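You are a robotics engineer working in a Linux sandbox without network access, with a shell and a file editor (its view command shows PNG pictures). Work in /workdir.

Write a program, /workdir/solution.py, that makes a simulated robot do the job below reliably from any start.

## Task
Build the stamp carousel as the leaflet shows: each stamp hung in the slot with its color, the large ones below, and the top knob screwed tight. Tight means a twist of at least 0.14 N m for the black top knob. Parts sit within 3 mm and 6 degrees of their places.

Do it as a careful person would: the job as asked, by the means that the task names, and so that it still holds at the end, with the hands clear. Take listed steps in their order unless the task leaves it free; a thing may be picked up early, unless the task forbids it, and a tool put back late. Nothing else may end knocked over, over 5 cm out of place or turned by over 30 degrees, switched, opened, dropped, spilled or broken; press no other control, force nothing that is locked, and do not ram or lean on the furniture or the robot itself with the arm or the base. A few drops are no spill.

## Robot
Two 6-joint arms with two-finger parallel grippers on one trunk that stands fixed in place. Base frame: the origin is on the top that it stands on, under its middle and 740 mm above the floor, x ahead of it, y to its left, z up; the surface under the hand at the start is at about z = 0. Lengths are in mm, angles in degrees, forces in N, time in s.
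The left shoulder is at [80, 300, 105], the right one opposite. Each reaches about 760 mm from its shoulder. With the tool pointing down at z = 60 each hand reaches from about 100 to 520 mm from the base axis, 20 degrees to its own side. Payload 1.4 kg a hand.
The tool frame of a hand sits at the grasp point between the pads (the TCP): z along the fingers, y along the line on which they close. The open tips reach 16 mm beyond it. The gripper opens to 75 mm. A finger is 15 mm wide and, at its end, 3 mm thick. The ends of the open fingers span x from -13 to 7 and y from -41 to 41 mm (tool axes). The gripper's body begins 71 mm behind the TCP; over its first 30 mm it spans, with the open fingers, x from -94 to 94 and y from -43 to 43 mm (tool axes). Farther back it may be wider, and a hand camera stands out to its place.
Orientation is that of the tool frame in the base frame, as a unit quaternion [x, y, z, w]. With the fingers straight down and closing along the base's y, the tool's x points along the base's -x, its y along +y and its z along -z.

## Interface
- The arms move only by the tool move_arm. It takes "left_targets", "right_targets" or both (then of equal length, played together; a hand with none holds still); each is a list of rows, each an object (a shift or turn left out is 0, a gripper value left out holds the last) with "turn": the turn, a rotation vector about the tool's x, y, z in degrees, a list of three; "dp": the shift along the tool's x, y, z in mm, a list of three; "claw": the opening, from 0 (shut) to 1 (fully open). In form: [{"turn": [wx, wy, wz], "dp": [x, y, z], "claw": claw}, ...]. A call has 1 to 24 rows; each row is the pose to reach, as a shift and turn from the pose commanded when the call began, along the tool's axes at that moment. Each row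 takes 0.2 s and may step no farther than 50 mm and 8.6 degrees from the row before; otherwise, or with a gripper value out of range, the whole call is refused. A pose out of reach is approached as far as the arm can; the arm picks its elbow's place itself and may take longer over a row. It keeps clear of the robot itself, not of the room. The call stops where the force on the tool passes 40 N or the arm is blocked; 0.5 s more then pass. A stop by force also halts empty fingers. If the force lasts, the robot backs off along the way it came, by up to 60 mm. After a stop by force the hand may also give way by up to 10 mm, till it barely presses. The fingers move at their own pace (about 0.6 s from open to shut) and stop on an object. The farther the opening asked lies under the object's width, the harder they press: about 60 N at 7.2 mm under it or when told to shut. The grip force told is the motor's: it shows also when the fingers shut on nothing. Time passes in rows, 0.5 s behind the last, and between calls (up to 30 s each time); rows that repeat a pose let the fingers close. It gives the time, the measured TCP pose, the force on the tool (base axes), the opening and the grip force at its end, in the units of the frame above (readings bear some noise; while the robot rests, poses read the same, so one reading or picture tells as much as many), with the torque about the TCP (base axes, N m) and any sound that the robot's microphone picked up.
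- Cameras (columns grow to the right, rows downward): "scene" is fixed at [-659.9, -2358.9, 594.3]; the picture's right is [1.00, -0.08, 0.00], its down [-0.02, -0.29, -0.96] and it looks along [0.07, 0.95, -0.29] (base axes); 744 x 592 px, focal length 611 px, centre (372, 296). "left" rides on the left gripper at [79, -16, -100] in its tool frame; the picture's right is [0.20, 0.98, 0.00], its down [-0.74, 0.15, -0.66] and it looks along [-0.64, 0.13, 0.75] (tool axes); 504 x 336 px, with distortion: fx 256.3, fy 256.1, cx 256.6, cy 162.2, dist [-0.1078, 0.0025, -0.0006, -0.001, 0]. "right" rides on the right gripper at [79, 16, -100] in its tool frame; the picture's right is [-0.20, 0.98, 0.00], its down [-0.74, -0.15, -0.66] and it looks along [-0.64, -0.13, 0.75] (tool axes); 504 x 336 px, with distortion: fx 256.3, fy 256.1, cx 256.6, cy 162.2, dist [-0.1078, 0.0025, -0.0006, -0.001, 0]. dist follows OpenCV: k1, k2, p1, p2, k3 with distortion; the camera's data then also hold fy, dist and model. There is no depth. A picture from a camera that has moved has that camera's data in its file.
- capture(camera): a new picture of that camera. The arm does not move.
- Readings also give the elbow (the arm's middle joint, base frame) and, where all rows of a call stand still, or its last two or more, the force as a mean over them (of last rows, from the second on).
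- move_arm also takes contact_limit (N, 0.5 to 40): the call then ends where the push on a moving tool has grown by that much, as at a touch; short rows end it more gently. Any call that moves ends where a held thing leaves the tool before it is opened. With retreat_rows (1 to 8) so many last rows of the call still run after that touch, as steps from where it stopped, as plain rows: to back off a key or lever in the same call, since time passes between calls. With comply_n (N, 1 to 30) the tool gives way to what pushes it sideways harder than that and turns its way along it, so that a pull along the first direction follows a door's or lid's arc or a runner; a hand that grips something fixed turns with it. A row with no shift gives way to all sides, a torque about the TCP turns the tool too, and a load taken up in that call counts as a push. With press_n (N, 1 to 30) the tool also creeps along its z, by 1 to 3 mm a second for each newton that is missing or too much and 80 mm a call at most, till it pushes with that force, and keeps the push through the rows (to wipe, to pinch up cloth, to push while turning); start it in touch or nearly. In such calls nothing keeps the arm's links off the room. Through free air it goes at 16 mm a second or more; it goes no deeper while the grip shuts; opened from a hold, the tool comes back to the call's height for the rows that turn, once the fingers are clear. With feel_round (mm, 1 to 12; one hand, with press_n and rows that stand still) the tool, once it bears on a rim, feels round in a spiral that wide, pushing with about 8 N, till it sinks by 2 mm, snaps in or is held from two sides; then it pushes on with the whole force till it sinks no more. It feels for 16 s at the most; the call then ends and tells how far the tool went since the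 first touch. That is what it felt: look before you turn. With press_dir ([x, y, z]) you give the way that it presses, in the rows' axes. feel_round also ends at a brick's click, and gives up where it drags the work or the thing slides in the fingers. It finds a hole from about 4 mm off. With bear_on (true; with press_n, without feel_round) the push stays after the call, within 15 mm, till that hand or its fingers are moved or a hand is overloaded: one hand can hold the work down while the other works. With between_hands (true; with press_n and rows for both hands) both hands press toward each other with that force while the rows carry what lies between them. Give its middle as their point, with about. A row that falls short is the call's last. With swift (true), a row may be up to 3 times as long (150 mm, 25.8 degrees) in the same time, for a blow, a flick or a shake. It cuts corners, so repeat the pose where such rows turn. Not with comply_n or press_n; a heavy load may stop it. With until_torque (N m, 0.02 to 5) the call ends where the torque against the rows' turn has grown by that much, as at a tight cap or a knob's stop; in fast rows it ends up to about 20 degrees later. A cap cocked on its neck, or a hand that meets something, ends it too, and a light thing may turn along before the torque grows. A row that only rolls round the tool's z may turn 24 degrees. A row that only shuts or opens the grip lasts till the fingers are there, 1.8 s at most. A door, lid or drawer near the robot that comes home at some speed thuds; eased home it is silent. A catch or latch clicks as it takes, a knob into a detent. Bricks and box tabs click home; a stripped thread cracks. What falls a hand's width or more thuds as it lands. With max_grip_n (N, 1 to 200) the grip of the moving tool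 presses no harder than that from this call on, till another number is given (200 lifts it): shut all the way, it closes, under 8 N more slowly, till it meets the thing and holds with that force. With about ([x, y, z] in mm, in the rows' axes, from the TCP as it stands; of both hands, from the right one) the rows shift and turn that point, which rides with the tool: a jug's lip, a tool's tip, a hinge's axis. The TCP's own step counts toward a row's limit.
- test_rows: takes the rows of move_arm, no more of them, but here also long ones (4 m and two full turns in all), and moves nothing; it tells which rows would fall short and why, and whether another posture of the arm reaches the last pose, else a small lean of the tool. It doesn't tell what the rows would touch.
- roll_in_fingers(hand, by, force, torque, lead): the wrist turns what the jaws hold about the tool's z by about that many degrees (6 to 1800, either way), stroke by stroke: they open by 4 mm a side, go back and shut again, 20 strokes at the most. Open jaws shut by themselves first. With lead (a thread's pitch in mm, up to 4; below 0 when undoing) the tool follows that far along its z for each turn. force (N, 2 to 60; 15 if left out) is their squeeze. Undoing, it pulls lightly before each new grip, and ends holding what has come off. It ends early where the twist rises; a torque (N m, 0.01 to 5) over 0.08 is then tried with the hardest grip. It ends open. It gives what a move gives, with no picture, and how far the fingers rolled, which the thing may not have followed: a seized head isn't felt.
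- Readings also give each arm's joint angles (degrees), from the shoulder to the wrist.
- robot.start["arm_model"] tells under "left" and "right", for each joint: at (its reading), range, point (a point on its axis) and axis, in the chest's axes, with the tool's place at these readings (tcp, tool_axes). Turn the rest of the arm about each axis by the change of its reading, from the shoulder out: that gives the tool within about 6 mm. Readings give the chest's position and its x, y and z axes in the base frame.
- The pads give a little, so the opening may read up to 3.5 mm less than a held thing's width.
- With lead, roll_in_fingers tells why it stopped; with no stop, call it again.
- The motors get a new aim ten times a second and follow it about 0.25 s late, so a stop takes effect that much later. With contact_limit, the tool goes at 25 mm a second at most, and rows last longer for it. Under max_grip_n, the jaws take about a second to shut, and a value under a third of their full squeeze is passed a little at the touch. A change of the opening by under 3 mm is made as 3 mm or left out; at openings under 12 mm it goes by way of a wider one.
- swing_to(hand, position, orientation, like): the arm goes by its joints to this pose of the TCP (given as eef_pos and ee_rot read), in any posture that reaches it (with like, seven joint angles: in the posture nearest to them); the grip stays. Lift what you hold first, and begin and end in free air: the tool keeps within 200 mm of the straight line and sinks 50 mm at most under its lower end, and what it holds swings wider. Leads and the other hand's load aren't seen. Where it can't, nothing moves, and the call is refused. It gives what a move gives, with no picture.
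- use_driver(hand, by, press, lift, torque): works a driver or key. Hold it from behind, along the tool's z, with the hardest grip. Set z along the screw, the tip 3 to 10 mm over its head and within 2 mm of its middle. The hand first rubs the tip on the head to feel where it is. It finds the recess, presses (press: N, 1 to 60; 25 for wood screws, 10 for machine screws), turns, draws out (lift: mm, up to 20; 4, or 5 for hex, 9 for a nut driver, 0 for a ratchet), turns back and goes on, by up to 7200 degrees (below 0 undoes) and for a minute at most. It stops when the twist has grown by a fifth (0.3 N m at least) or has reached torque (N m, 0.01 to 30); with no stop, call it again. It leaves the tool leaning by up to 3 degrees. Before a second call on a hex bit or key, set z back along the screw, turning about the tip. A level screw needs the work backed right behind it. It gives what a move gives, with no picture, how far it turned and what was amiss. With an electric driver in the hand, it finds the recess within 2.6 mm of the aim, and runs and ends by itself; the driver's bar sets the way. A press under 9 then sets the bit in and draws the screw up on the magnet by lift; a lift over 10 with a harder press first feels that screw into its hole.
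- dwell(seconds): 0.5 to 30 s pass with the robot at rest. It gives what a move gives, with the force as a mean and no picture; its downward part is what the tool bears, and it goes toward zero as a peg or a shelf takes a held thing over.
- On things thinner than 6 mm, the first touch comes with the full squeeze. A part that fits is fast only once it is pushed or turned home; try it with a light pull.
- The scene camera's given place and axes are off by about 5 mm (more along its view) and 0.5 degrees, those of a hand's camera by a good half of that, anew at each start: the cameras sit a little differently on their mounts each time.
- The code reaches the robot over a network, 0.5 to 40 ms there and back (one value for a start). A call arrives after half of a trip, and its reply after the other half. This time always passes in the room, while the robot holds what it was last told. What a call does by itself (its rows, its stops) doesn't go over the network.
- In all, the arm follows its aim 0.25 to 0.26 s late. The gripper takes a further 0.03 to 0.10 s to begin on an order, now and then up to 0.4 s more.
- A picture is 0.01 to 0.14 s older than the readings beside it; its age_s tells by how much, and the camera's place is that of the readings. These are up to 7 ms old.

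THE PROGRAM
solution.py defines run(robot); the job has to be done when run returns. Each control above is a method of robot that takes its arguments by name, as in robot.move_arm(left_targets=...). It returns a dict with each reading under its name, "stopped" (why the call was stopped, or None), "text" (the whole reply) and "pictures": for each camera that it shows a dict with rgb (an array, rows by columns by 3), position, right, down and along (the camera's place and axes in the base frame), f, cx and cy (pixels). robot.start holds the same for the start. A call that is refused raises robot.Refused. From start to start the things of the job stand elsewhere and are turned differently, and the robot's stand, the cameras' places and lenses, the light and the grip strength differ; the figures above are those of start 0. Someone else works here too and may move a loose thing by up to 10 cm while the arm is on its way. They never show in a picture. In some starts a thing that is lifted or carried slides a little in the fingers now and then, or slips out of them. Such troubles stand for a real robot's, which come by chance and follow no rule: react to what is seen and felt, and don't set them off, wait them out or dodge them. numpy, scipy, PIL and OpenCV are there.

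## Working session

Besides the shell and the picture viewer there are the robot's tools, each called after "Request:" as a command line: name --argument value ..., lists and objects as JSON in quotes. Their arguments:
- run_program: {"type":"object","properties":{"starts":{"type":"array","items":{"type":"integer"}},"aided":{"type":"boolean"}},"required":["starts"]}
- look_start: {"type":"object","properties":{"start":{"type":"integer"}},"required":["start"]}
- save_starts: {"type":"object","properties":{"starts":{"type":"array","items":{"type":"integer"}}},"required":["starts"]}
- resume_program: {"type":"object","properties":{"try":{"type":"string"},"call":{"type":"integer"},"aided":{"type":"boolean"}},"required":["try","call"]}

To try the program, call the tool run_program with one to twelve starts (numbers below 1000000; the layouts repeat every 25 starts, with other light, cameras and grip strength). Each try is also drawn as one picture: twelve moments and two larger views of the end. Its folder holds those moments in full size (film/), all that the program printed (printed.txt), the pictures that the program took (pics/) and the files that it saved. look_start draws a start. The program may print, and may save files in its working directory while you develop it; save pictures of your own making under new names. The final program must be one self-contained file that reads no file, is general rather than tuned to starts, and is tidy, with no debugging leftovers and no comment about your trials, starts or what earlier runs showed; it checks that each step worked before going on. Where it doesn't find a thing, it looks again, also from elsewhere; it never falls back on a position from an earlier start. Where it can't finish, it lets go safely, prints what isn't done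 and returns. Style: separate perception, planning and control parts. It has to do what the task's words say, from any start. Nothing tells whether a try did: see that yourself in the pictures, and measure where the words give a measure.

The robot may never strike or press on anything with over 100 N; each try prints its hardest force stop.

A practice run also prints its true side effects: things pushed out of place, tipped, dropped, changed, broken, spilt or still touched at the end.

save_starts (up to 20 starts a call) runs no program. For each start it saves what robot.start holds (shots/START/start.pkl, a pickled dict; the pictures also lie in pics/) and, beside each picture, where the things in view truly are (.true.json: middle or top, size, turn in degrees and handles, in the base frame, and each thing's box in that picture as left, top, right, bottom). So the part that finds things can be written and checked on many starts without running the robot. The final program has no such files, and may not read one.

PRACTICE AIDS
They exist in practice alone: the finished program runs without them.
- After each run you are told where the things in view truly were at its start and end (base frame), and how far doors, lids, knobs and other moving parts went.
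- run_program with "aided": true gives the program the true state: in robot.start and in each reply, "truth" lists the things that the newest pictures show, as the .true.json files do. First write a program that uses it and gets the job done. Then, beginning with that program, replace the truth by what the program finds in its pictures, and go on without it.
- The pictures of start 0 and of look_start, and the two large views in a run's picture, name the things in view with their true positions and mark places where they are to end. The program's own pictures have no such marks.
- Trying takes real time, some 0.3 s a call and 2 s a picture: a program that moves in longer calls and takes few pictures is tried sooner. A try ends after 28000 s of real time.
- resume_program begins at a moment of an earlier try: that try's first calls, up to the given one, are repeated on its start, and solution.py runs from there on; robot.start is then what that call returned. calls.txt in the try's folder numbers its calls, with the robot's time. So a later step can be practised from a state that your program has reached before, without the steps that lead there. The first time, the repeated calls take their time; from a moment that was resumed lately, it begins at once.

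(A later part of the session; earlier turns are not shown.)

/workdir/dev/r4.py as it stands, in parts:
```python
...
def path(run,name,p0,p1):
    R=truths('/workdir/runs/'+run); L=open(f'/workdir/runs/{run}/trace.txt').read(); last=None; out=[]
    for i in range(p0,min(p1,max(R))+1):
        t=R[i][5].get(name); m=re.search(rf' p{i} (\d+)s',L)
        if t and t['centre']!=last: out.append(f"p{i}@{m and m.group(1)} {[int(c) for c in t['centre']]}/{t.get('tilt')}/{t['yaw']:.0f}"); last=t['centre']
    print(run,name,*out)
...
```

```bash
cd /workdir && cat src/l_skills.py
```

```text
# ======================================================================================
# Control: what the hands can do. Each skill checks its result and raises Trouble otherwise.
# ======================================================================================

class Hands:
    """Moving, looking, taking and leaving."""

    def __init__(self, robot):
        self.robot, self.scene = robot, Scene()
        self.arms = {hand: Arm(robot, hand, model) for hand, model in self.scene.map.models.items()}
        self.planner, self.active = Planner(self.scene, self.arms), None

    def look(self, arm, reply=None):
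        picture = (reply or self.robot.capture(camera=arm.hand))["pictures"][arm.hand]
        return View(picture, arm.model, arm.joints, arm.sense, arm.opening)

    def drive(self, arm, joints, end):
        if arm is not self.active:
            self.active = arm
            arm.synchronize()
        route = self.planner.route(arm, joints) if joint_room(joints) > 0.5 else None
        if route is None:
            raise Trouble("no clear way")
        arm.follow(route, end=end)

    def park(self, arm):
        if abs(arm.joints - parked(arm.hand)).max() > 6:
            self.drive(arm, parked(arm.hand), "roughly")

    def travel(self, arm, tool, end="rest"):
        """Brings the tool to a pose through free air, with the other arm out of the way."""
        self.park(self.arms[OTHER[arm.hand]])
        self.planner.last = (arm.hand, tool)
        self.drive(arm, arm.model.joints(tool), end)

    def look_from(self, hand, tool):
        arm = self.arms[hand]
        if arm.opening > 2 * SHUT:
            arm.grip(SHUT)
        self.travel(arm, tool, "roughly")
        return self.look(arm)

    def look_closely(self, point, facing=None):
        """A close picture of a point, each time from another side."""
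        view = self.look_from(*self.planner.close_look(point, facing))
        self.planner.shun()
        return view

    def has_hold(self, arm, part):
        return -3.5 < arm.opening - GRIPS[part.kind].width < (5.5 if lean_of(part.pose) > 45 else 3.5)

    def close_on(self, arm, part, pose):
        """Grips the part that is at this pose."""
        grip = GRIPS[part.kind]
        arm.grip(0, grip.force)
        if not self.has_hold(arm, part):
            arm.grip(grip.narrow_opening)
            raise Trouble(f"the fingers missed the {part}")
        offset = inverse(arm.pose) @ pose
        part.place = Attached(arm, shifted(offset, apply(offset, [grip.height * UP])[0] * [0, -1, 0]))
        part.fitted, arm.friction.payload = False, grip.weight

    def look_at_held(self, arm, part, shape=None):
        """A picture in which the part's seat in the fingers has been measured anew."""
        view = self.look(arm)
        if not self.has_hold(arm, part):
            raise Trouble(f"the {part} left the fingers")
        if not part.askew:
            self.scene.measure_held(view, part, shape)
        return view

    def release(self, arm, opening):
        self.scene.settle(self.scene.held_by(arm))
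        arm.friction.payload = 0.0
        arm.grip(opening)

    def notice_loss(self, arm):
        """Tells whether the arm has just lost what it held."""
        part = self.scene.held_by(arm)
        if part and not self.has_hold(arm, part):
            self.release(arm, GRIPS[part.kind].narrow_opening)
            return True
        return False

    @contextmanager
    def way_out(self, arm, *poses):
        """Leaves a narrow place through these poses if something goes wrong in it."""
        try:
            yield
        except Trouble:
            if self.notice_loss(arm):
                poses = [shifted(arm.pose, max(poses[-1][2, 3] - arm.pose[2, 3], 15) * UP)]
            arm.slide(*poses, end="roughly")
            raise

    def look_down_way(self, arm, tool, way):
        """Looks at the table under the tool's pose from as high on the way up as shows it."""
        slant, rise = WAYS[way][:2]
        poses = lifted(tool, slant, np.linspace(rise, min(rise, 27), 4))
        sights = apply(inverse(poses @ arm.model.mount), [tool[:3, 3] * [1, 1, 0]])[:, 0]
        arm.slide(poses[np.argmax(np.r_[-sights[:-1, 1] < 0.56 * sights[:-1, 2], True])], speed=20)
        return self.look(arm)

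    def confirm(self, view, part):
        """The pose of a resting part in this picture; if it is not there, it is sought in it."""
        self.scene.review(view, skip=part)
        pose = part.pose if view.model.hides(view.joints, part.centre) else self.scene.measure(view, part)
        if pose is None:
            part.lost = not self.scene.refind([view], part, 125, 0.66)
            raise Trouble(f"the {part} is not where it was")
        return pose

    def confirm_from_elsewhere(self, part):
        """Checks on a part that the taking arm will hide from its own camera, if any hand can see it."""
        try:
            view = self.look_closely(part.centre)
        except Trouble:
            return
        self.confirm(view, part)

    def take(self, step):
        arm, part = self.arms[step.hand], step.part
        slant, rise = WAYS[step.way][:2]
        if arm.model.hides(arm.model.joints(lifted(step.pose @ step.grasp, slant, np.array([20, rise]))), part.centre).any():
            self.confirm_from_elsewhere(part)
        arm.grip(GRIPS[part.kind].opening)
        self.travel(arm, lifted(step.pose @ step.grasp, slant, rise), "roughly")
        pose = self.confirm(self.look_down_way(arm, step.pose @ step.grasp, step.way), part)
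        if gap(pose, step.pose)[1] > 25:
            raise Trouble(f"the {part} faces another way")
        tool = pose @ step.grasp
        self.planner.last = (arm.hand, tool)
        part.taken.append((arm.hand, step.grasp))
        with self.way_out(arm, lifted(tool, slant, rise)):
            arm.assure(lifted(tool, slant, rise * DOWN_AND_UP))
            arm.slide(lifted(tool, slant, min(rise, 20)), tool)
            if gap(arm.pose, tool)[0] > 2:
                arm.slide(tool)
            if gap(arm.pose, tool)[0] > (8 if part.lying else 4.5):
                raise Trouble(f"the fingers did not get round the {part}")
            self.close_on(arm, part, pose)
            arm.slide(lifted(tool, slant, rise), speed=16, end="roughly")
        self.look_at_held(arm, part)

    def leave(self, step):
        arm, part = self.arms[step.hand], step.part
        slant, rise = WAYS[step.way][:2]
        self.travel(arm, lifted(step.pose @ step.grasp, slant, rise), "roughly")
        self.scene.review(self.look_at_held(arm, part))
        if self.scene.is_taken(step.pose[:3, 3], room=part.shape.radius + 4):
            raise Trouble("the place is not free")
        tool = min((step.pose @ turn @ inverse(part.place.offset) for turn in standing(0, 0, 0, [0, 180])),
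                   key=lambda tool: gap(tool, arm.pose)[1])
        self.planner.last = (arm.hand, tool)
        with self.way_out(arm, lifted(tool, slant, rise)):
            arm.assure(lifted(tool, slant, rise * DOWN_AND_UP))
            arm.slide(lifted(tool, slant, rise), lifted(tool, slant, 8), speed=16, end="roughly")
            arm.slide(shifted(tool, -2 * UP), speed=4, end="touch")
            if part.pose[2, 3] > step.pose[2, 3] + 3:
                raise Trouble(f"the {part} did not come down to the table")
            self.release(arm, GRIPS[part.kind].opening)
            self.confirm(self.look_down_way(arm, tool, step.way), part)
        arm.slide(lifted(tool, slant, rise), speed=20, end="roughly")

    def push(self, step):
        """Sets the fingertips down behind a toppled part and pushes it on, each time in another way.
        The part then has to be sought."""
        arm, part = self.arms[step.hand], step.part
        start, end = part.pose @ step.grasp, step.pose @ step.grasp
        way = [shifted(end, hover_over(part)), shifted(start, hover_over(part)), start, end]
        arm.grip(PUSH_OPENING)
        self.travel(arm, way[0])
        self.planner.last = (arm.hand, start)
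        arm.assure(np.concatenate([between(a, b, np.linspace(0, 1, 6)) for a, b in zip(way, way[1:])]))
        with self.way_out(arm, way[0]):
            arm.slide(way[1], start)
            part.place, part.lost = Place(between(part.pose, step.pose, [0.7])[0], part.place.rest), True
            arm.push_through(arm.joints_along(between(start, end, np.linspace(0, 1, 20)[1:])), contact_limit=18)
        self.planner.shun()
        arm.slide(between(start, end, [0.9])[0], way[0], end="roughly")


class Fitter(Hands):
    """Putting parts on the post, hanging stamps and screwing the knob."""

    def __init__(self, robot):
        super().__init__(robot)
        self.post_shifts = {hand: np.zeros(2) for hand in SIDES}

    def feel_for_post(self, arm, part, tool_at):
        """Stirs the part lightly on the post's tip, each time where the post is likeliest, until it slips on."""
        spots = self.scene.pose[:2, 3] + self.post_shifts[arm.hand] + table_grid((-9, 9.1), (-9, 9.1), 0.5)[..., :2]
        odds = (1 + np.sum((spots - spots.mean((0, 1))) ** 2, -1) / 5) ** -1.5
        spiral = (direction(np.arange(0, 721, 45)) * np.linspace(0, 4, 17)[:, None] + 2.5 * arm.behind)[:, :2]
        for attempt in range(24):
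            spot = spots[least(-cv2.GaussianBlur(odds, (0, 0), 2))]
            arm.slide(tool_at(spot, POST_TOP + 8), tool_at(spot, POST_TOP + 3), speed=5)
            tried = part.pose[:2, 3]
            arm.slide(tool_at(spot, POST_TOP), *(tool_at(spot + shift, POST_TOP - 6) for shift in spiral),
                      tool_at(spot + spiral[0], POST_TOP - 9), speed=2.5, end="push")
            caught = part.pose[2, 3] < POST_TOP - 1.2 and self.is_caught(arm, part)
            if caught and (part.kind != "knob" or self.takes_thread(arm, part)):
                self.post_shifts[arm.hand] = part.pose[:2, 3] - self.scene.pose[:2, 3]
                return
            odds *= 1 - 0.65 * np.exp(-np.sum((spots - tried) ** 2, -1) / 5)
            arm.slide(tool_at(spot, POST_TOP + 8), speed=5, end="touch")
            self.look_at_held(arm, part)
        raise Trouble(f"the {part} did not go on the post")

    def is_caught(self, arm, part):
        """Whether the post keeps the part from being moved sideways."""
        middle, reached = arm.pose, []
        for shift in (6, -6):
            arm.slide(middle @ standing(0, shift), speed=4, end="push")
            reached.append(part.pose[:3, 3])
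        arm.slide(shifted(middle, np.mean(reached, 0) - (middle @ part.place.offset)[:3, 3]), speed=4, end="touch")
        return np.linalg.norm(reached[0] - reached[1]) < 6

    def takes_thread(self, arm, knob):
        """Gives the knob a first turn; tells whether the thread then holds it against a light pull."""
        self.screw(arm, knob, knob.pose, -55, 5)
        start = arm.pose
        arm.slide(shifted(start, 7 * UP), speed=3, end="push")
        arm.relax()
        return arm.pose[2, 3] - start[2, 3] < 3.5

    def lower(self, arm, part, lowest):
        """Leads a part down the post. Lest it jam, the hand keeps a little behind, and more so after a jam."""
        goal, jams = shifted(arm.pose, arm.behind), 0
        while jams < 3:
            height = part.pose[2, 3]
            drop = min(height - lowest + 1, 12 + POST_TOP - height, 45)
            goal[2, 3] = arm.pose[2, 3] - drop
            arm.slide(goal, speed=7, end="touch")
            miss = arm.pose[:3, 3] - goal[:3, 3]
            if miss[2] > 7:
                jams += 1
                goal = shifted(goal, arm.behind * (-3 if jams == 2 else 1) + (miss[2] + 4) * UP)
                arm.slide(goal, speed=5, end="touch")
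            elif height - drop < lowest:
                return
            else:
                goal = shifted(goal, miss / 2)

    def thread(self, step):
        arm, part, yaw, lowest = self.arms[step.hand], step.part, yaw_of(step.pose), step.pose[2, 3]

        def tool_at(spot, height):
            return standing(*spot, height, yaw) @ inverse(part.place.offset)

        self.travel(arm, tool_at(self.scene.pose[:2, 3], POST_HOVER))
        self.look_at_held(arm, part)
        above = arm.pose
        with self.way_out(arm, above):
            self.feel_for_post(arm, part, tool_at)
            if part.kind == "knob":
                above = shifted(arm.pose, 25 * UP)
            else:
                self.lower(arm, part, lowest)
                self.look_at_held(arm, part)
                if part.pose[2, 3] > min(lowest + 15, POST_TOP - 8):
                    raise Trouble(f"the {part} sticks on the post")
            self.release(arm, GRIPS[part.kind].opening)
            if part.kind not in WHEELS:
                part.fitted = self.scene.measure_threaded(self.look(arm), part)
        arm.slide(above, speed=20, end="roughly")

    def inspect(self, part):
        """Looks whether a part that was let go on the post sits at its place."""
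        for attempt in range(3):
            view = self.look_closely(part.centre)
            self.scene.review(view)
            part.fitted = (self.scene.measure_wheel if part.kind in WHEELS else self.scene.measure_threaded)(view, part)
            if part.fitted:
                return
        part.lost = True
        raise Trouble(f"the {part} is not on the post")

    def slot_tool(self, stamp, out, up):
        """The tool's pose at which the held stamp is that far out of its slot and above its seat."""
        return self.scene.seat_of(stamp, out, up) @ inverse(stamp.place.offset)

    def look_at_slot(self, arm, stamp, out, up):
        """The twist from its seat to the stamp that is held about there, as a new picture shows them."""
        wheel = self.scene.wheel_for(stamp)
        view = self.look_at_held(arm, stamp, hung_shape(wheel.kind, out, up))
        if not self.scene.measure_wheel(view, wheel) and out > 0:
            raise Trouble("the wheel is not to be seen")
        return self.scene.miss_of(stamp)

    def hang(self, step):
        arm = self.arms[step.hand]
        self.travel(arm, self.slot_tool(step.part, *SLOT_HOVER), "roughly")
        self.insert(arm, step.part)

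    def insert(self, arm, stamp):
        """Lines a held stamp up at the mouth of its slot, where all of it can be seen, and hangs it."""
        play = neck_play(self.scene.wheel_for(stamp).kind)
        with self.way_out(arm, self.slot_tool(stamp, *SLOT_HOVER)):
            for attempt in range(4):
                arm.slide(self.slot_tool(stamp, SLOT_MOUTH, play))
                miss = self.look_at_slot(arm, stamp, SLOT_MOUTH, play)
                if stamp.reversed:
                    stamp.note_label(0)
                    raise Trouble(f"the label of the {stamp} faces inward")
                if abs(miss[0]) > 25 or abs(miss[5]) > 30:
                    raise Trouble(f"the slot of the {stamp} is elsewhere")
                if abs(miss[0]) < 4 and abs(miss[5]) < 8:
                    break
        with self.way_out(arm, self.slot_tool(stamp, SLOT_MOUTH, play), self.slot_tool(stamp, *SLOT_HOVER)):
            arm.slide(*(self.slot_tool(stamp, *where) for where in ((SLOT_MOUTH - 8, play), (5, play), SLOT_END)),
                      speed=5, end="touch")
        self.seat(arm, stamp)

    def seat(self, arm, stamp):
        """Sets down a stamp that is held over the end of its slot, and looks how it hangs."""
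        play = neck_play(self.scene.wheel_for(stamp).kind)
        with self.way_out(arm, *(self.slot_tool(stamp, *where) for where in ((5, play), (SLOT_MOUTH, play), SLOT_HOVER))):
            miss = self.look_at_slot(arm, stamp, *SLOT_END)
            if abs(miss[0]) > 5 or abs(miss[1]) > 9:
                raise Trouble(f"the {stamp} is not in its slot")
            arm.slide(self.slot_tool(stamp, SLOT_END[0], 3), self.slot_tool(stamp, SLOT_END[0], 0), speed=3, end="touch")
        self.release(arm, GRIPS[stamp.kind].narrow_opening)
        arm.slide(shifted(arm.pose, 28 * UP), end="roughly")
        try:
            view = self.look_from(*self.planner.side_look(stamp))
        except Trouble:
            view = self.look(arm)
        self.check_hung(view, stamp)

    def check_hung(self, view, stamp):
        """Tells whether the picture shows a stamp in its slot, and notes if it hangs well there."""
        seen = self.scene.measure_wheel(view, self.scene.wheel_for(stamp)) and self.scene.measure_hung(view, stamp)
        miss = self.scene.miss_of(stamp)
        straight = max(-miss[1] / 1.9, abs(miss[5]) / 3.6) < 1 + 0.15 * stamp.reseated
        stamp.fitted = seen and straight and not stamp.reversed
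        return seen

    def turn(self, step):
        """Takes hold of a hanging stamp, leads the wheel round by it, and hangs it anew."""
        arm, stamp, wheel = self.arms[step.hand], step.part, self.scene.wheel_for(step.part)

        def grasp():
            return frame(self.scene.seat_of(stamp)[:3, :3], stamp.pose[:3, 3]) @ step.grasp

        arm.grip(GRIPS[stamp.kind].narrow_opening)
        self.travel(arm, shifted(grasp(), 28 * UP))
        if not self.check_hung(self.look(arm), stamp):
            stamp.lost = not any(self.check_hung(self.look_closely(stamp.centre), stamp) for attempt in range(2))
            raise Trouble(f"the {stamp} was not to be seen in its slot")
        if stamp.fitted and not step.angle:
            return
        stamp.reseated += not step.angle
        with self.way_out(arm, shifted(grasp(), 28 * UP)):
            arm.slide(shifted(grasp(), 20 * UP), grasp())
            self.close_on(arm, stamp, stamp.pose)
        post, angles = self.scene.pose, np.linspace(0, step.angle, int(abs(step.angle) / 5) + 1)
        turns = post @ standing(0, 0, 0, angles) @ inverse(post)
        arc = turns @ self.slot_tool(stamp, *SLOT_LEAD) if step.angle else ()
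        try:
            arm.slide(*arc, turns[-1] @ self.slot_tool(stamp, *SLOT_END), speed=12, end="touch")
        finally:
            turned_by = heading(stamp.centre - post[:3, 3]) - self.planner.slot_heading(stamp)
            wheel.place.offset = standing(0, 0, 0, turned_by) @ wheel.place.offset
            free = self.planner.has_passage(arm.hand, wheel, self.planner.slot_heading(stamp))
            (self.insert if free else self.seat)(arm, stamp)

    def screw(self, arm, knob, pose, angle, pace):
        """Turns the knob held at this pose, pace degrees a row; tells the angle made and if it resisted."""
        start, before = inverse(knob.place.offset), yaw_of(knob.pose)
        angles = np.linspace(0, angle, int(abs(angle) / pace) + 2)[1:]
        poses = standing(*pose[:2, 3], pose[2, 3] - 1 + PITCH * angles / 360, before + angles) @ start
        try:
            arm.push_through(arm.joints_along(poses), until_torque=0.17)
            resisted = False
        except Stopped:
            resisted = True
        return wrap(yaw_of(knob.pose) - before), resisted

    def twist_harder(self, arm, knob, idle):
        """Leans on the knob in small steps; tells the torque beyond that of turning it freely."""
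        start, torque = knob.pose, 0.0
        for angle in np.arange(1.5, 16, 1.5):
            arm.push_through(arm.joints_along((start @ standing(0, 0, 0, -angle) @ inverse(knob.place.offset))[None]))
            torque = max(torque, arm.torque - idle)
            if torque > 0.25:
                break
        return torque

    def tighten(self, knob):
        """Screws the knob down stroke by stroke until it resists with more than the torque asked for."""
        step, grip = self.planner.stroke(knob), GRIPS["knob"]
        if step.cost == np.inf:
            raise Trouble("no hand can turn the knob")
        arm, idle = self.arms[step.hand], []
        arm.grip(grip.narrow_opening)
        self.travel(arm, shifted(standing(*knob.pose[:3, 3]) @ step.grasp, 28 * UP), "roughly")
        arm.slide(standing(*knob.pose[:3, 3]) @ step.grasp)
        while not knob.tight and len(idle) < 70:
            with self.way_out(arm, shifted(arm.pose, 28 * UP)):
                if not self.scene.measure_threaded(self.look(arm), knob):
                    knob.fitted = False
                    raise Trouble("the knob is not to be seen")
                pose = standing(*knob.pose[:3, 3])
                arm.slide(pose @ step.grasp)
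                self.close_on(arm, knob, pose)
                try:
                    pace = 7 if pose[2, 3] > SEATS["knob"] + 3 else 3
                    angle, resisted = self.screw(arm, knob, pose, step.angle, pace)
                    if resisted and self.has_hold(arm, knob):
                        torque = self.twist_harder(arm, knob, np.median(idle or [0.14]))
                        knob.tight = torque > 0.19 and pose[2, 3] < SEATS["knob"] + 3
                    idle.append(arm.torque if not resisted else np.median(idle or [0.14]))
                    arm.relax()
                finally:
                    self.release(arm, grip.narrow_opening)
                    knob.fitted = True
            if not knob.tight:
                arm.slide(*pose @ standing(0, 0, 0, np.linspace(angle, 0, 12)) @ step.grasp, speed=38)
        arm.slide(shifted(arm.pose, 28 * UP), end="roughly")
```

```bash
cd /workdir && ls runs/091_start949/pics | grep png | tail -40 | tr '\n' ' '; cat dev/tail.py; cat dev/ed.py
```

```text
688_left.png 690_left.png 694_left.png 700_left.png 705_left.png 708_left.png 710_left.png 716_left.png 720_left.png 725_left.png 728_left.png 730_left.png 736_left.png 742_left.png 747_left.png 750_left.png 752_left.png 758_left.png 762_left.png 769_left.png 771_left.png 775_left.png 781_left.png 786_left.png 789_left.png 791_left.png 797_left.png 799_left.png 801_left.png 803_left.png 805_left.png 809_left.png 814_left.png 820_left.png 822_left.png 826_left.png 832_right.png 834_right.png 836_right.png 840_left.png 

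# ---- development tail ----
import pickle as _pk, time as _tm, os as _os, sys as _sys
np.set_printoptions(precision=1, suppress=True, linewidth=170)
class _Rec:
    def __init__(s, robot): s._r = robot; s.start = robot.start; s.Refused = robot.Refused; s.n = 0; s.pics = 0; s.clock = 0; s.truth = {}; s.pairs = {}
    def __getattr__(s, n):
        if n.startswith('__'): raise AttributeError(n)
        def f(**k):
            r = getattr(s._r, n)(**k); s.n += 1; s.pics += n == 'capture'; s.clock = r.get('clock', s.clock)
            now = {t['name']: t for t in r.get('truth') or []}; s.truth.update(now)
            for name, t in now.items():
                w = now.get(name.split()[0] + ' stamp wheel')
                if w and name.endswith('stamp'): s.pairs[name] = (t, w)
            if VERBOSE and n == 'move_arm': _log('       reply', {x: r[x] for x in r if x.endswith('force') and x.split('_')[0] + '_targets' in k or ' ' in x and 'joint' not in x and 'chest' not in x})
            for x in r:
                if 'leant' in x: _log('   LEANT', x); print('LEANT', s.n, x)
            for x in r:
                if 'out of reach' in x and n == 'move_arm': _log('   SHORT', x[:60], r[x][:200]); _pk.dump((s.n, k, s.before, {y: r[y] for y in r if y != 'pictures'}, s.cmd), open('short.pkl', 'ab'))
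            if n != 'test_rows': s.before = {y: r[y] for y in r if 'joint' in y}
            if r.get('stopped'): _log('   STOP', r['stopped'][:150])
            snd = {x: r[x] for x in r if 'sound' in x or 'heard' in x}
            if snd: _log('   SOUND', snd)
            return r
        return f
    def __getstate__(s): return {}
_R = None; _F = open('trace.txt', 'w')
def _log(*a): print(f'[{_R.n} p{_R.pics} {_R.clock:.0f}s]', *a, file=_F, flush=True)
def _wrap(cls, name, pre=None, post=None):
    f = getattr(cls, name)
    def g(s, *a, **k):
        if pre: pre(s, *a, **k)
        r = f(s, *a, **k)
        if post: post(r, s, *a, **k)
        return r
    setattr(cls, name, g)
def _tilt(g): return np.arctan2(-g[2, 0], -g[2, 2]) / RAD
def _state(job):
    lenses, job.lenses = job.lenses, {h: copy.copy(v) for h, v in job.lenses.items()}
    for v in job.lenses.values(): v.rgb = v.light = None
    _os.makedirs('st', exist_ok=True); _pk.dump(job, open(f'st/{_R.n}.pkl', 'wb')); job.lenses = lenses
_wrap(Job, 'advance', lambda s, *a: _state(s)); _wrap(Job, 'tighten', lambda s, *a: _state(s))
_wrap(Job, 'perform', lambda s, st: _log(st.action.upper(), st.hand, st.part, f'cost {st.cost:.1f}', '' if st.grasp is None else f'tilt {_tilt(st.grasp):.0f} way {st.way} ang {st.angle}', '' if st.pose is None else st.pose[:3, 3]))
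_wrap(Job, 'look_round', None, lambda r, s, v: _log('round', len(v), s.planner.hands, [(str(p), p.pose[:2, 3]) for p in s.scene.parts]))
_wrap(Planner, 'side_look', None, lambda r, s, p: _log('  side look', r[0], f'tilt {_tilt(r[1]):.0f} aside {wrap(heading(-r[1][:3, 2]) - s.slot_heading(p)):.0f}'))
_wrap(Job, 'look_closely', lambda s, p, f=None: _log('  close look', p))
_wrap(Job, 'survey', None, lambda r, s, v: _log('SURVEY', *[f'{p}{p.pose[:2, 3].round()}{yaw_of(p.pose):.0f}/{p.label:.1f}' for p in s.scene.parts], s.scene.missing()))
for _n in ('read_label', 'search', 'inspect'): _wrap(Job, _n, lambda s, p, _n=_n: _log(_n.upper(), p))
_wrap(Job, 'close_on', None, lambda r, s, a, p, pose: _log('  width', a.opening))
_wrap(Job, 'look_at_slot', None, lambda r, s, a, p, *o: _log('  slot', r))
_wrap(Job, 'is_caught', lambda s, a, p: _log('  tapped in', p.pose[:3, 3] - s.scene.pose[:3, 3]), lambda r, s, a, p: _log('  caught', r, p.pose[:3, 3] - s.scene.pose[:3, 3]))
_wrap(Job, 'takes_thread', None, lambda r, s, a, p: _log('  thread holds', r, p.pose[:3, 3] - s.scene.pose[:3, 3]))
_wrap(Job, 'lower', None, lambda r, s, a, p, l: _log('  lowered', p.pose[:3, 3] - s.scene.pose[:3, 3], l))
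_wrap(Job, 'screw', None, lambda r, s, a, k, *x: _log('  screw', r, k.pose[:3, 3] - s.scene.pose[:3, 3], a.torque))
_wrap(Job, 'twist_harder', None, lambda r, s, a, k, idle: _log('  twist', r, idle))
_wrap(Job, 'release', lambda s, a, o: _log('  release at', s.scene.held_by(a).pose[:3, 3] - s.scene.pose[:3, 3]))
_wrap(Planner, 'shun', lambda s, *a: _sys.exc_info()[1] and _log('  TROUBLE', _sys.exc_info()[1]))
_fits = []
_fs = fit_shape
def fit_shape(*a, **k):
    r = _fs(*a, **k); _fits.append(r); del _fits[:-20]; return r
def _best(): return f'sup {max((f.support for f in _fits), default=0):.2f} n {_fits[-1].samples if _fits else 0} x{len(_fits)}'
def _held(s, v, p, *a): _fits.clear(); s._o = p.place.offset
_wrap(Scene, 'measure_held', _held, lambda r, s, v, p, *a: _log('  held', r, _best(), to_twist(inverse(s._o) @ p.place.offset), f'label {p.label:.1f}', _err(p)))
_wrap(Scene, 'measure', lambda *a: _fits.clear(), lambda r, s, v, p: _log('  seen', _best(), r is not None and to_twist(inverse(p.pose) @ r), f'label {p.label:.1f}'))
_wrap(Scene, 'measure_wheel', _held, lambda r, s, v, p: _log('  wheel', r, _best(), p.place.offset[:3, 3], f'yaw {yaw_of(p.pose):.1f} lean {lean_of(p.pose):.1f}'))
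_wrap(Scene, 'measure_hung', lambda *a: _fits.clear(), lambda r, s, v, p: _log('  hung', r, p.color, _best(), s.miss_of(p), _hungerr(s, p)))
_wrap(Scene, 'measure_threaded', lambda *a: _fits.clear(), lambda r, s, v, p: _log('  threaded', r, _best(), (p.pose - s.pose)[:3, 3]))
_wrap(Scene, 'refind', lambda s, v, p, *a: setattr(s, '_p', p.pose), lambda r, s, v, p, *a: _log('  refind', p, a, r, (p.pose - s._p)[:2, 3], f'{wrap(yaw_of(p.pose) - yaw_of(s._p)):.0f} label {p.label:.1f} lean {lean_of(p.pose):.0f}', (_true(p) or {}).get('tilt')))
_wrap(Scene, 'discover', None, lambda r, s, v, kinds, st, least: len(kinds) > 1 and _log('  discover', len(v), least, s.missing(), [x[:2].round() for x in r[:3]]))
def _true(p):
    n = {'large wheel': 'large stamp wheel', 'small wheel': 'small stamp wheel'}.get(p.kind, str(p))
    return _R.truth.get(n) or next((t for k, t in _R.truth.items() if all(w in k for w in str(p).split())), None)
def _slid(r, a, *poses, speed=10, end='rest'):
    if VERBOSE:
        job = _JOB[0]; p = job.scene.held_by(a)
        _log('     slide', end, 'miss', (a.pose - poses[-1])[:3, 3], 'part', p and (p.pose - job.scene.pose)[:3, 3], 'strain', a.strain)
_wrap(Arm, 'slide', None, _slid)
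_JOB = []
_wrap(Arm, '_rows', lambda a, c: setattr(_R, 'cmd', (a.hand, a.command.copy(), np.array(c))))
def _assured(a, poses):
    try: _as(a, poses); ok = True
    except Trouble as e:
        ok = False; raise
    finally: _pk.dump((ok, _R.cmd), open('assure.pkl', 'ab'))
_as = Arm.assure; Arm.assure = _assured
_wrap(Job, "build", lambda s: _JOB.append(s))
def _halt(s, *a):
    if UNTIL and _R.n > UNTIL: raise SystemExit
_wrap(Job, 'advance', _halt)
VERBOSE = _os.path.exists('/workdir/dev/VERBOSE'); UNTIL = int(open('/workdir/dev/UNTIL').read()) if _os.path.exists('/workdir/dev/UNTIL') else 0
def _err(p):
    t = _true(p)
    return f"yawerr {wrap(yaw_of(p.pose) - t['yaw']):.0f} lean {lean_of(p.pose):.0f}/{t['tilt']}" if t and p.kind in STAMPS else ''
def _hungerr(s, p):
    t, w = _true(p), _true(s.wheel_for(p))
    if not (t and w): return ''
    d = np.subtract(t['centre'], w['centre']); n = WHEELS[s.wheel_for(p).kind]
    return f"TRUE yaw {wrap(t['yaw'] - 90 - w['yaw'], 360 / n[1]):.0f} out {np.hypot(*d[:2]) - n[0] + SEAT_INSET:.1f}"
_REC = []
_DROPS = open('/workdir/dev/DROP').read().split(',') if _os.path.exists('/workdir/dev/DROP') else []
def _drop(r, s, st):
    k = next((d for d in _DROPS if d.strip() in str(st.part)), None)
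    if k and lean_of(st.pose) < 45:
        _DROPS.remove(k); a = s.arms[st.hand]; rng = np.random.default_rng(_R.n)
        try: a.slide(a.pose @ frame(rot(0, rng.uniform(-20, 20)) @ rot(1, rng.choice([-15, 20]))))
        except Trouble: pass
        _log('DROP', st.part); s.release(a, 50); raise Trouble('dropped')
_wrap(Job, 'take', None, _drop)
def _verdict(job):
    T = dict(_R.truth); T.update({t['name']: t for t in _R.capture(camera='scene').get('truth') or []}); out = []
    if not T: return
    base = T['large stamp wheel']['centre']
    for n, z in (('long wooden sleeve', 50.5), ('large stamp wheel', 98), ('short wooden sleeve', 135.5), ('small stamp wheel', 173), ('brass collar', 192), ('black top knob', 211.5)):
        if n not in T: out.append('?' + n); continue
        d = np.subtract(T[n]['centre'], [*base[:2], z])
        if np.linalg.norm(d) > 2.5: out.append(f'!{n} {d}')
    for p in job.scene.parts:
        if p.kind in STAMPS:
            if str(p) not in _R.pairs: out.append('?' + str(p)); continue
            t, tw = _R.pairs[str(p)]; n = WHEELS[job.scene.wheel_for(p).kind]
            d = np.subtract(t['centre'], tw['centre']); a = heading(d) - tw['yaw']; a -= wrap(a, 360 / n[1])
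            y = wrap(t['yaw'] - 90 - tw['yaw'] - a); o = np.hypot(*d[:2]) - n[0] + SEAT_INSET
            out.append(('!' + str(p) + ' ' if abs(y) > 6 or abs(o) > 3 else '') + f"{y:.0f}/{o:.1f}/{p.color[:2]}{a % 360 * n[1] / 360:.0f}")
    print('VERDICT', ' '.join(out))
_wrap(Job, 'finish', None, lambda r, s: _verdict(s))
def _look(r, s, arm, reply=None): r.index = _R.pics if reply is None else 0; r.opening = arm.opening; r.truth = dict(_R.truth); _pk.dump((r.index, arm.hand, r.joints, r.sense, r.opening, r.truth), open('views.pkl', 'ab'))
_wrap(Hands, 'look', None, _look)
def _record(name):
    def pre(s, v, p, *a):
        kept, s.map.sightings = s.map.sightings, []
        shapes = [q.shape for q in s.parts]
        for q in s.parts: q.shape = None
        with open('rec.pkl', 'ab') as f: _pk.dump((name, v.index, v.model.hand, v.joints, v.sense, v.opening, s, s.parts.index(p), bool(a and a[0]), v.truth), f)
        s.map.sightings = kept
        for q, sh in zip(s.parts, shapes): q.shape = sh
    _wrap(Scene, name, pre)
for _n in ('measure_held', 'measure_wheel', 'measure_hung', 'measure', 'measure_threaded'): _record(_n)
_run = run
def run(robot):
    global _R
    _R = _Rec(robot); t0 = _tm.time()
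    try:
        if RESUME:
            global UNTIL
            path = next(p for p in RESUME.split(',') if p.split('/')[0].split('_')[1] == _os.getcwd().split('_')[-1]).replace('/', '/st/')
            job = _pk.load(open(f'/workdir/runs/{path}.pkl', 'rb')); job.robot = _R; _R.n = int(_os.path.basename(path))
            if UNTIL: UNTIL += _R.n
            for a in job.arms.values(): a.robot = _R
            for p in job.scene.parts: p.__dict__.setdefault('taken', [])
            job.__dict__.setdefault('active', None); job.__dict__.setdefault('focus', None); job.planner.__dict__.setdefault('wanted', None); _JOB.append(job)
            Job.begin = lambda s: None
            if not job.scene.one('large wheel').resting: Job.make_room = lambda s: None
            try: job.build()
            except (Unfinished, Trouble) as reason: print(f"Stopping: {reason}.")
            job.finish()
        else: _run(_R)
    except SystemExit: pass
    except Exception:
        import traceback; open('crash.txt', 'w').write(traceback.format_exc()); print('CRASH', *traceback.format_exc().splitlines()[-4:])
    finally: print(f'calls {_R.n} pics {_R.pics} clock {_R.clock:.0f} real {_tm.time() - t0:.0f} cpu {_tm.process_time():.0f}')
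_wrap(Job, 'look_along_rim', lambda s, k: _log('AUDIT', k), lambda r, s, k: _log('AUDITED', [str(p) for p in s.scene.all_of(k) if not p.fitted]))
_wrap(Job, 'push', lambda s, st: _log('  push from', st.part.pose[:3, 3], 'lean', lean_of(st.part.pose), 'by', (st.pose - st.part.pose)[:2, 3], 'axis', st.part.pose[:2, 2], 'tool z', (st.part.pose @ st.grasp)[:3, 2]))
if _os.path.exists('/workdir/dev/EXP'): exec(open('/workdir/dev/EXP').read())
import glob
def sub(old,new,count=1):
    hits=[f for f in sorted(glob.glob('/workdir/src/*.py'))+['/workdir/dev/tail.py'] if old in open(f).read()]
    n=sum(open(f).read().count(old) for f in hits)
    if n==0 or (count and n!=count): print('!! FAILED',n,repr(old[:70])); return
    for f in hits:
        s=open(f).read(); open(f,'w').write(s.replace(old,new))
```

```bash
cd /workdir && cat > /tmp/mont.py <<'E'
import sys, glob, cv2, numpy as np, os
d, lo, hi = sys.argv[1], int(sys.argv[2]), int(sys.argv[3])
fs=[f for f in sorted(glob.glob(d+'/pics/*.png')) if lo<=int(os.path.basename(f).split('_')[0])<=hi]
ims=[]
for f in fs:
    im=cv2.resize(cv2.imread(f),(378,252)); cv2.putText(im,os.path.basename(f)[:-4],(3,14),0,.5,(0,255,255),1); ims.append(im)
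while len(ims)%5: ims.append(ims[0]*0)
cv2.imwrite('/tmp/a.png',np.vstack([np.hstack(ims[i:i+5]) for i in range(0,len(ims),5)]))
E
python3 /tmp/mont.py runs/091_start949 725 840; sed -n 285,300p src/h_plan.py
```

```text
                costs += 10 * oblique + self.OBLIQUE * (oblique > 0)
                grasps, costs, ways = spun(grasps[best]), first_row(costs[best]), ways[None, best]
            else:
                costs += GRIPS[part.kind].slacks
            repeats = sum(np.isclose(grasps[..., 2, 0], grasp[2, 0]) for which, grasp in part.taken if which == hand)
            costs = costs + self.REPEAT * np.maximum(repeats - 1, 0) + self.SWITCH * (hand != self.last[0])
            holds.append(Hold(hand, part, grasps, costs, ways))
        return [hold for hold in holds if hold.costs.min() < np.inf]

    def free_spots(self, part, hands, lying=False):
        """Places on the table, well apart, where these hands could leave and take the part."""
        post = self.scene.pose[:2, 3]
        spots = table_grid((140, 470), (post[1] - 370, post[1] + 540), 15).reshape(-1, 3)
        areas = [(post, CAROUSEL_RADIUS + 25)] + [(arm.model.base[:2, 3], 90) for arm in self.arms.values()]
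        rooms = [np.linalg.norm(spots[:, :2] - centre, axis=1) - radius for centre, radius in areas]
        rooms += [other.distance(spots) - NEIGHBOURHOOD * (other is self.wanted)
```

View /tmp/a.png

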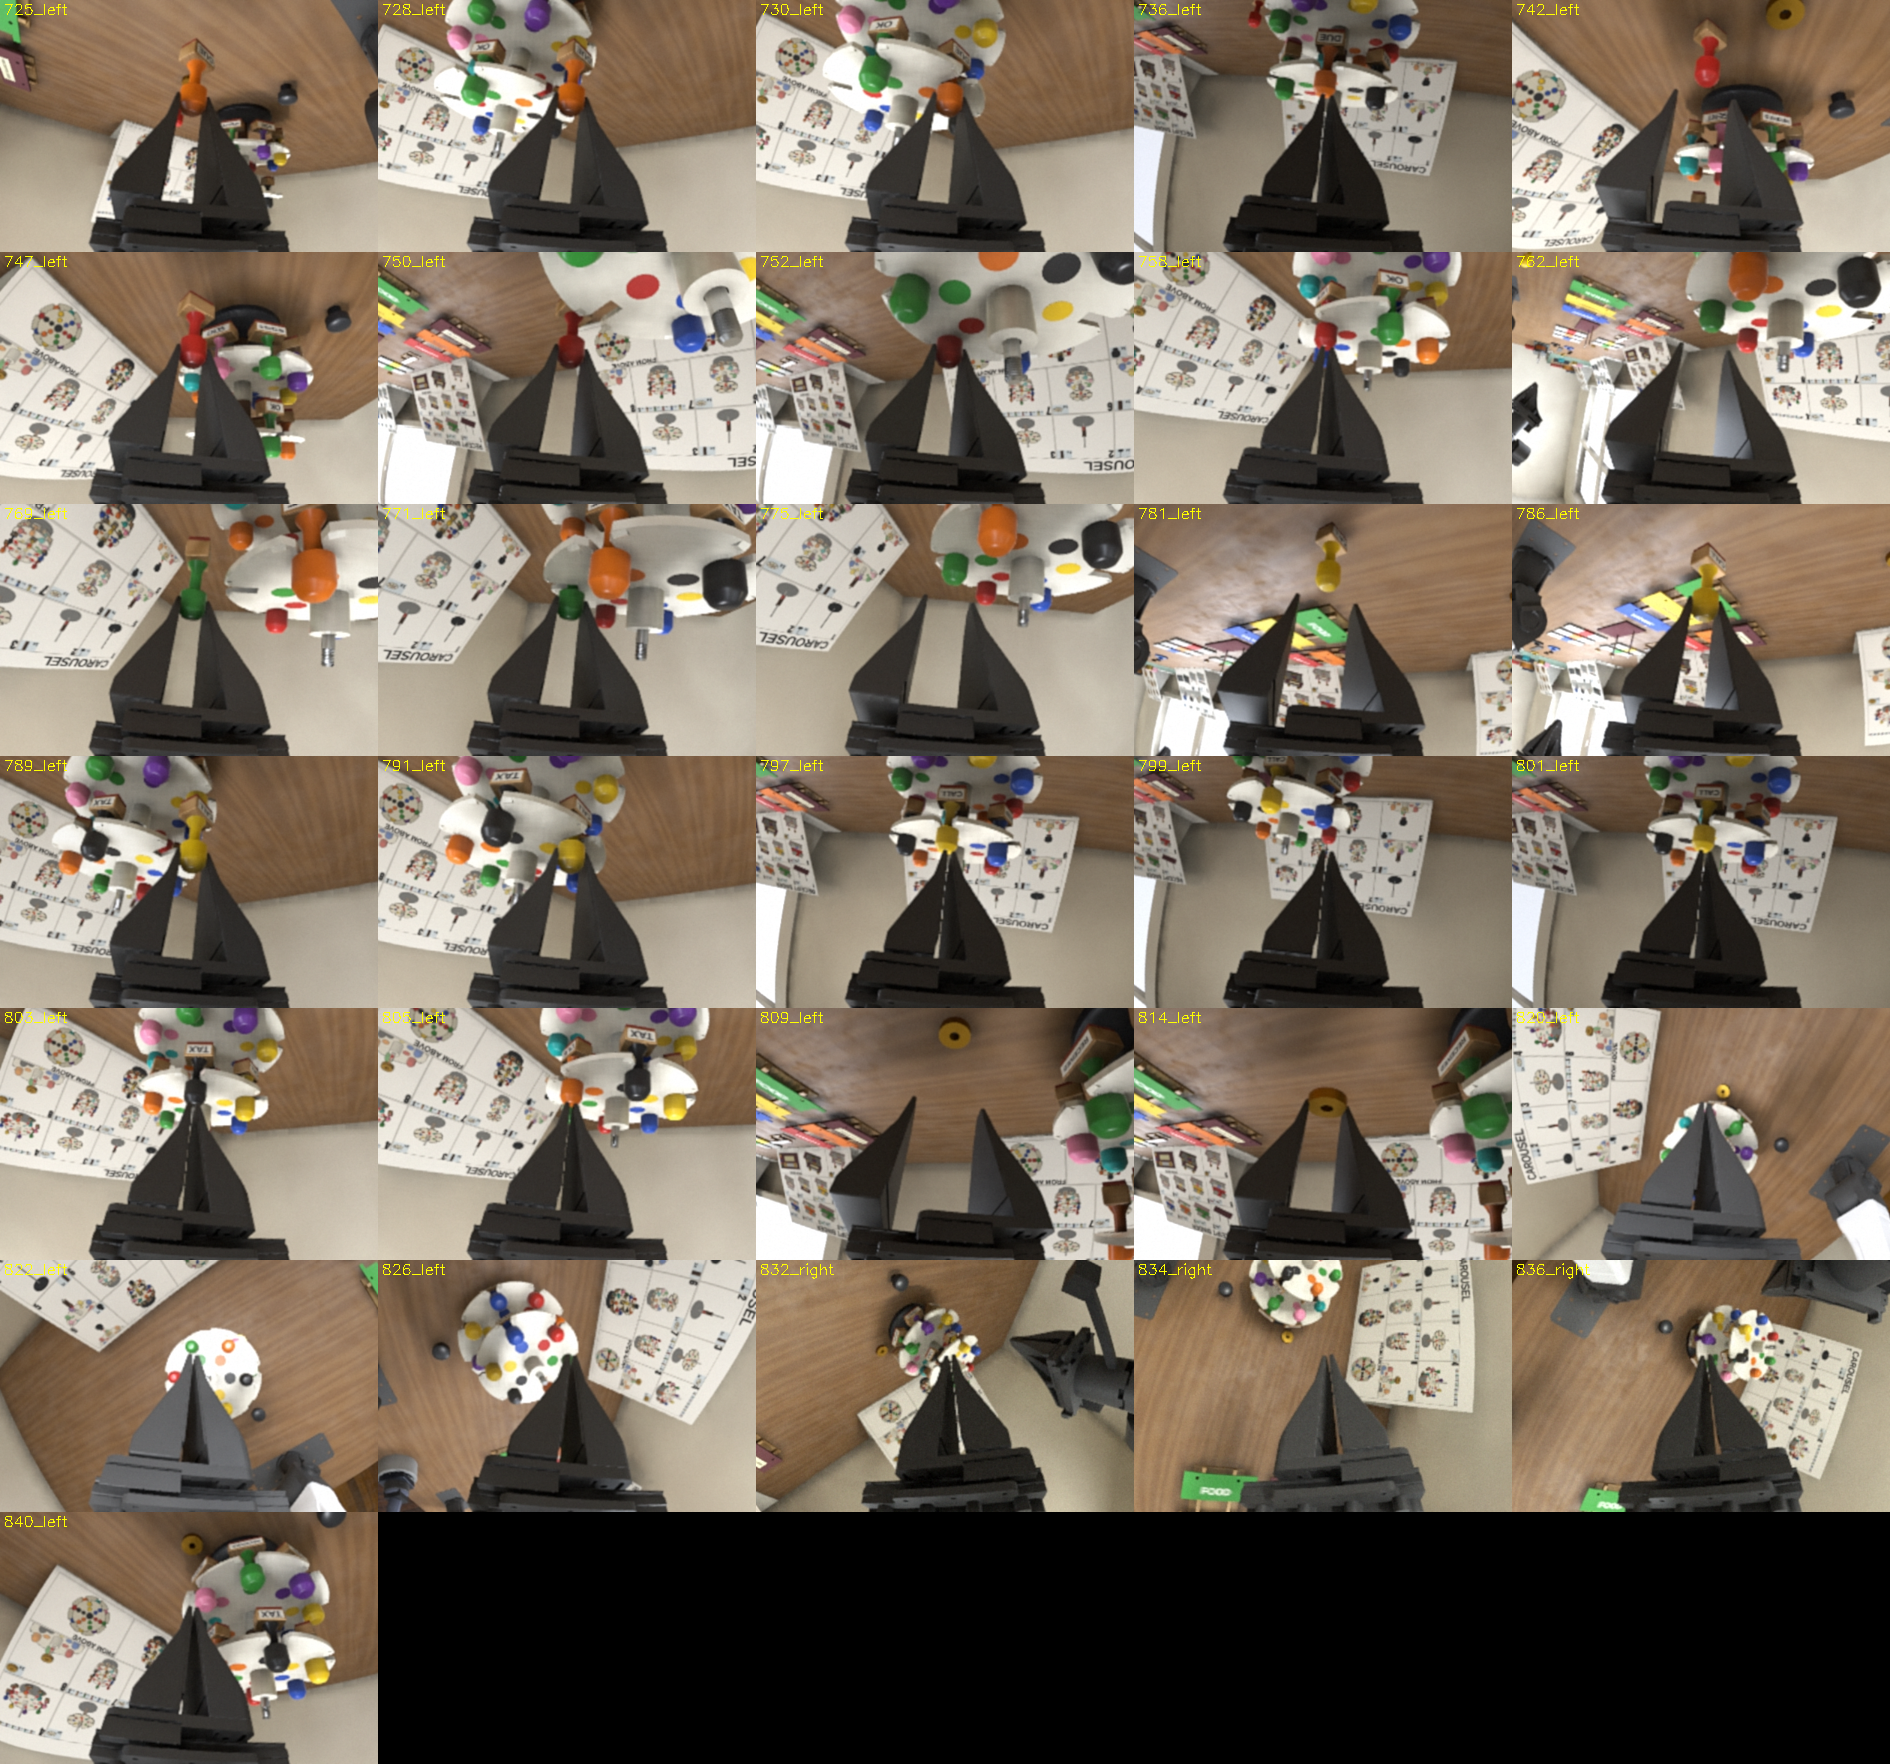

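```bash
cd /workdir && cat dev/p2.py; cat dev/lib.py | head -40; ls -d runs/*/st | awk -F/ '{print $2}' | tail -50 | tr '\n' ' '; nproc
```

```text
from lib import *
job=pickle.load(open(f'/workdir/runs/090_start932/st/{sys.argv[1]}.pkl','rb')); sc=job.scene; P=job.planner
b=next(p for p in sc.all_of('large stamp') if p.color=='blue')
_c=cheapest; seen=[]
def cheapest(steps):
    seen[:]=list(steps); return _c(seen)
P.push(b); print(sys.argv[1],b.pose[:2,3],b.pose[:2,2],round(P.taking_cost(b),1),[(s.hand[0],(s.pose-b.pose)[:2,3].round().tolist(),round(float(s.cost),1)) for s in sorted(seen,key=lambda s:s.cost)[:4]])
import glob,pickle,os,sys
import numpy as np
np.set_printoptions(precision=2,suppress=True,linewidth=170)
for _f in sorted(glob.glob('/workdir/src/[a-y]_*.py')): exec(compile(open(_f).read(),_f,'exec'))
from mont import mont
def draw(view,items,box=None,s=4,flip=True):
    im=np.clip((view.rgb[...,::-1]/255)**.8*255,0,255).astype(np.uint8)
    if box is None: x0,y0,w,h=0,0,504,336
    else: x0,y0,w,h=[int(b) for b in box]
    im=cv2.warpAffine(im,np.array([[s,0,-x0*s],[0,s,-y0*s]],float),(int(w*s),int(h*s)),flags=cv2.INTER_CUBIC)
    for shape,pose,col in items:
        for p in outline(view,shape,pose).pixels:
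            cv2.circle(im,tuple(np.rint((p-[x0,y0])*s*16).astype(int)),16 if s>2 else 6,col,-1,cv2.LINE_AA,4)
    return cv2.rotate(im,cv2.ROTATE_180) if flip else im
def around(view,shape,pose,size=330,pad=10):
    p=np.concatenate([view.project(apply(pose,s.points)) for s in shape.solids+shape.marks]); c=(p.min(0)+p.max(0))/2; w=int((p.max(0)-p.min(0)).max()+2*pad)
    return cv2.resize(draw(view,[(shape,pose,(255,255,0))],(c[0]-w/2,c[1]-w/2,w,w),size/w),(size,size))
def load(start,run='018'):
    D,T=pickle.load(open(f'/workdir/runs/{run}_start{start}/survey.pkl','rb')); M=Map()
    V=[View(d['picture'],M.models[d['hand']],d['joints'],d['sense'],d['opening']) for d in D]
    return M,V,T
def sheet(ims,cols,name='/tmp/a.png'):
    ims=list(ims)
    while len(ims)%cols: ims.append(np.zeros_like(ims[0]))
    cv2.imwrite(name,np.vstack([np.hstack(ims[i:i+cols]) for i in range(0,len(ims),cols)]))
class _Rec: pass
sys.modules['sol']=sys.modules[__name__]
def picture(run,index):
    import json
    fs=[f for f in sorted(glob.glob(run+'/pics/*.png'),key=lambda f:int(f.split('/')[-1].split('_')[0])) if not f.split('/')[-1].startswith('000')]
    L=open(run+'/trace.txt').read().splitlines(); last=int(L[-1].split()[1][1:]); index+=max(0,len([f for f in fs if 'scene' not in f])-last) if 'p0' in L[0] and not L[0].startswith('[0 ') else 0
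    f=fs[index-1]; d=json.load(open(f[:-3]+'json')); d['rgb']=cv2.imread(f)[...,::-1]; return d
def records(pattern,names=None):
    for run in sorted(glob.glob(f'/workdir/runs/{pattern}')):
        if not os.path.exists(run+'/rec.pkl'): continue
        f=open(run+'/rec.pkl','rb')
        while True:
            try: name,index,hand,joints,sense,opening,S,k,flag,truth=pickle.load(f)
            except EOFError: break
            if names and name not in names: continue
069_start636 070_start617 071_start635 072_start639 074_start720 075_start715 077_start715 077_start802 077_start810 077_start811 077_start812 077_start813 077_start814 077_start815 077_start816 077_start817 077_start818 077_start819 078_start820 078_start821 078_start822 078_start823 078_start824 078_start825 078_start826 078_start828 078_start829 078_start830 078_start831 078_start832 081_start832 082_start832 083_start832 084_start822 084_start854 084_start855 084_start856 084_start859 084_start861 084_start862 084_start864 084_start867 084_start868 084_start870 084_start873 085_start859 088_start922 088_start932 089_start932 090_start932 2
```

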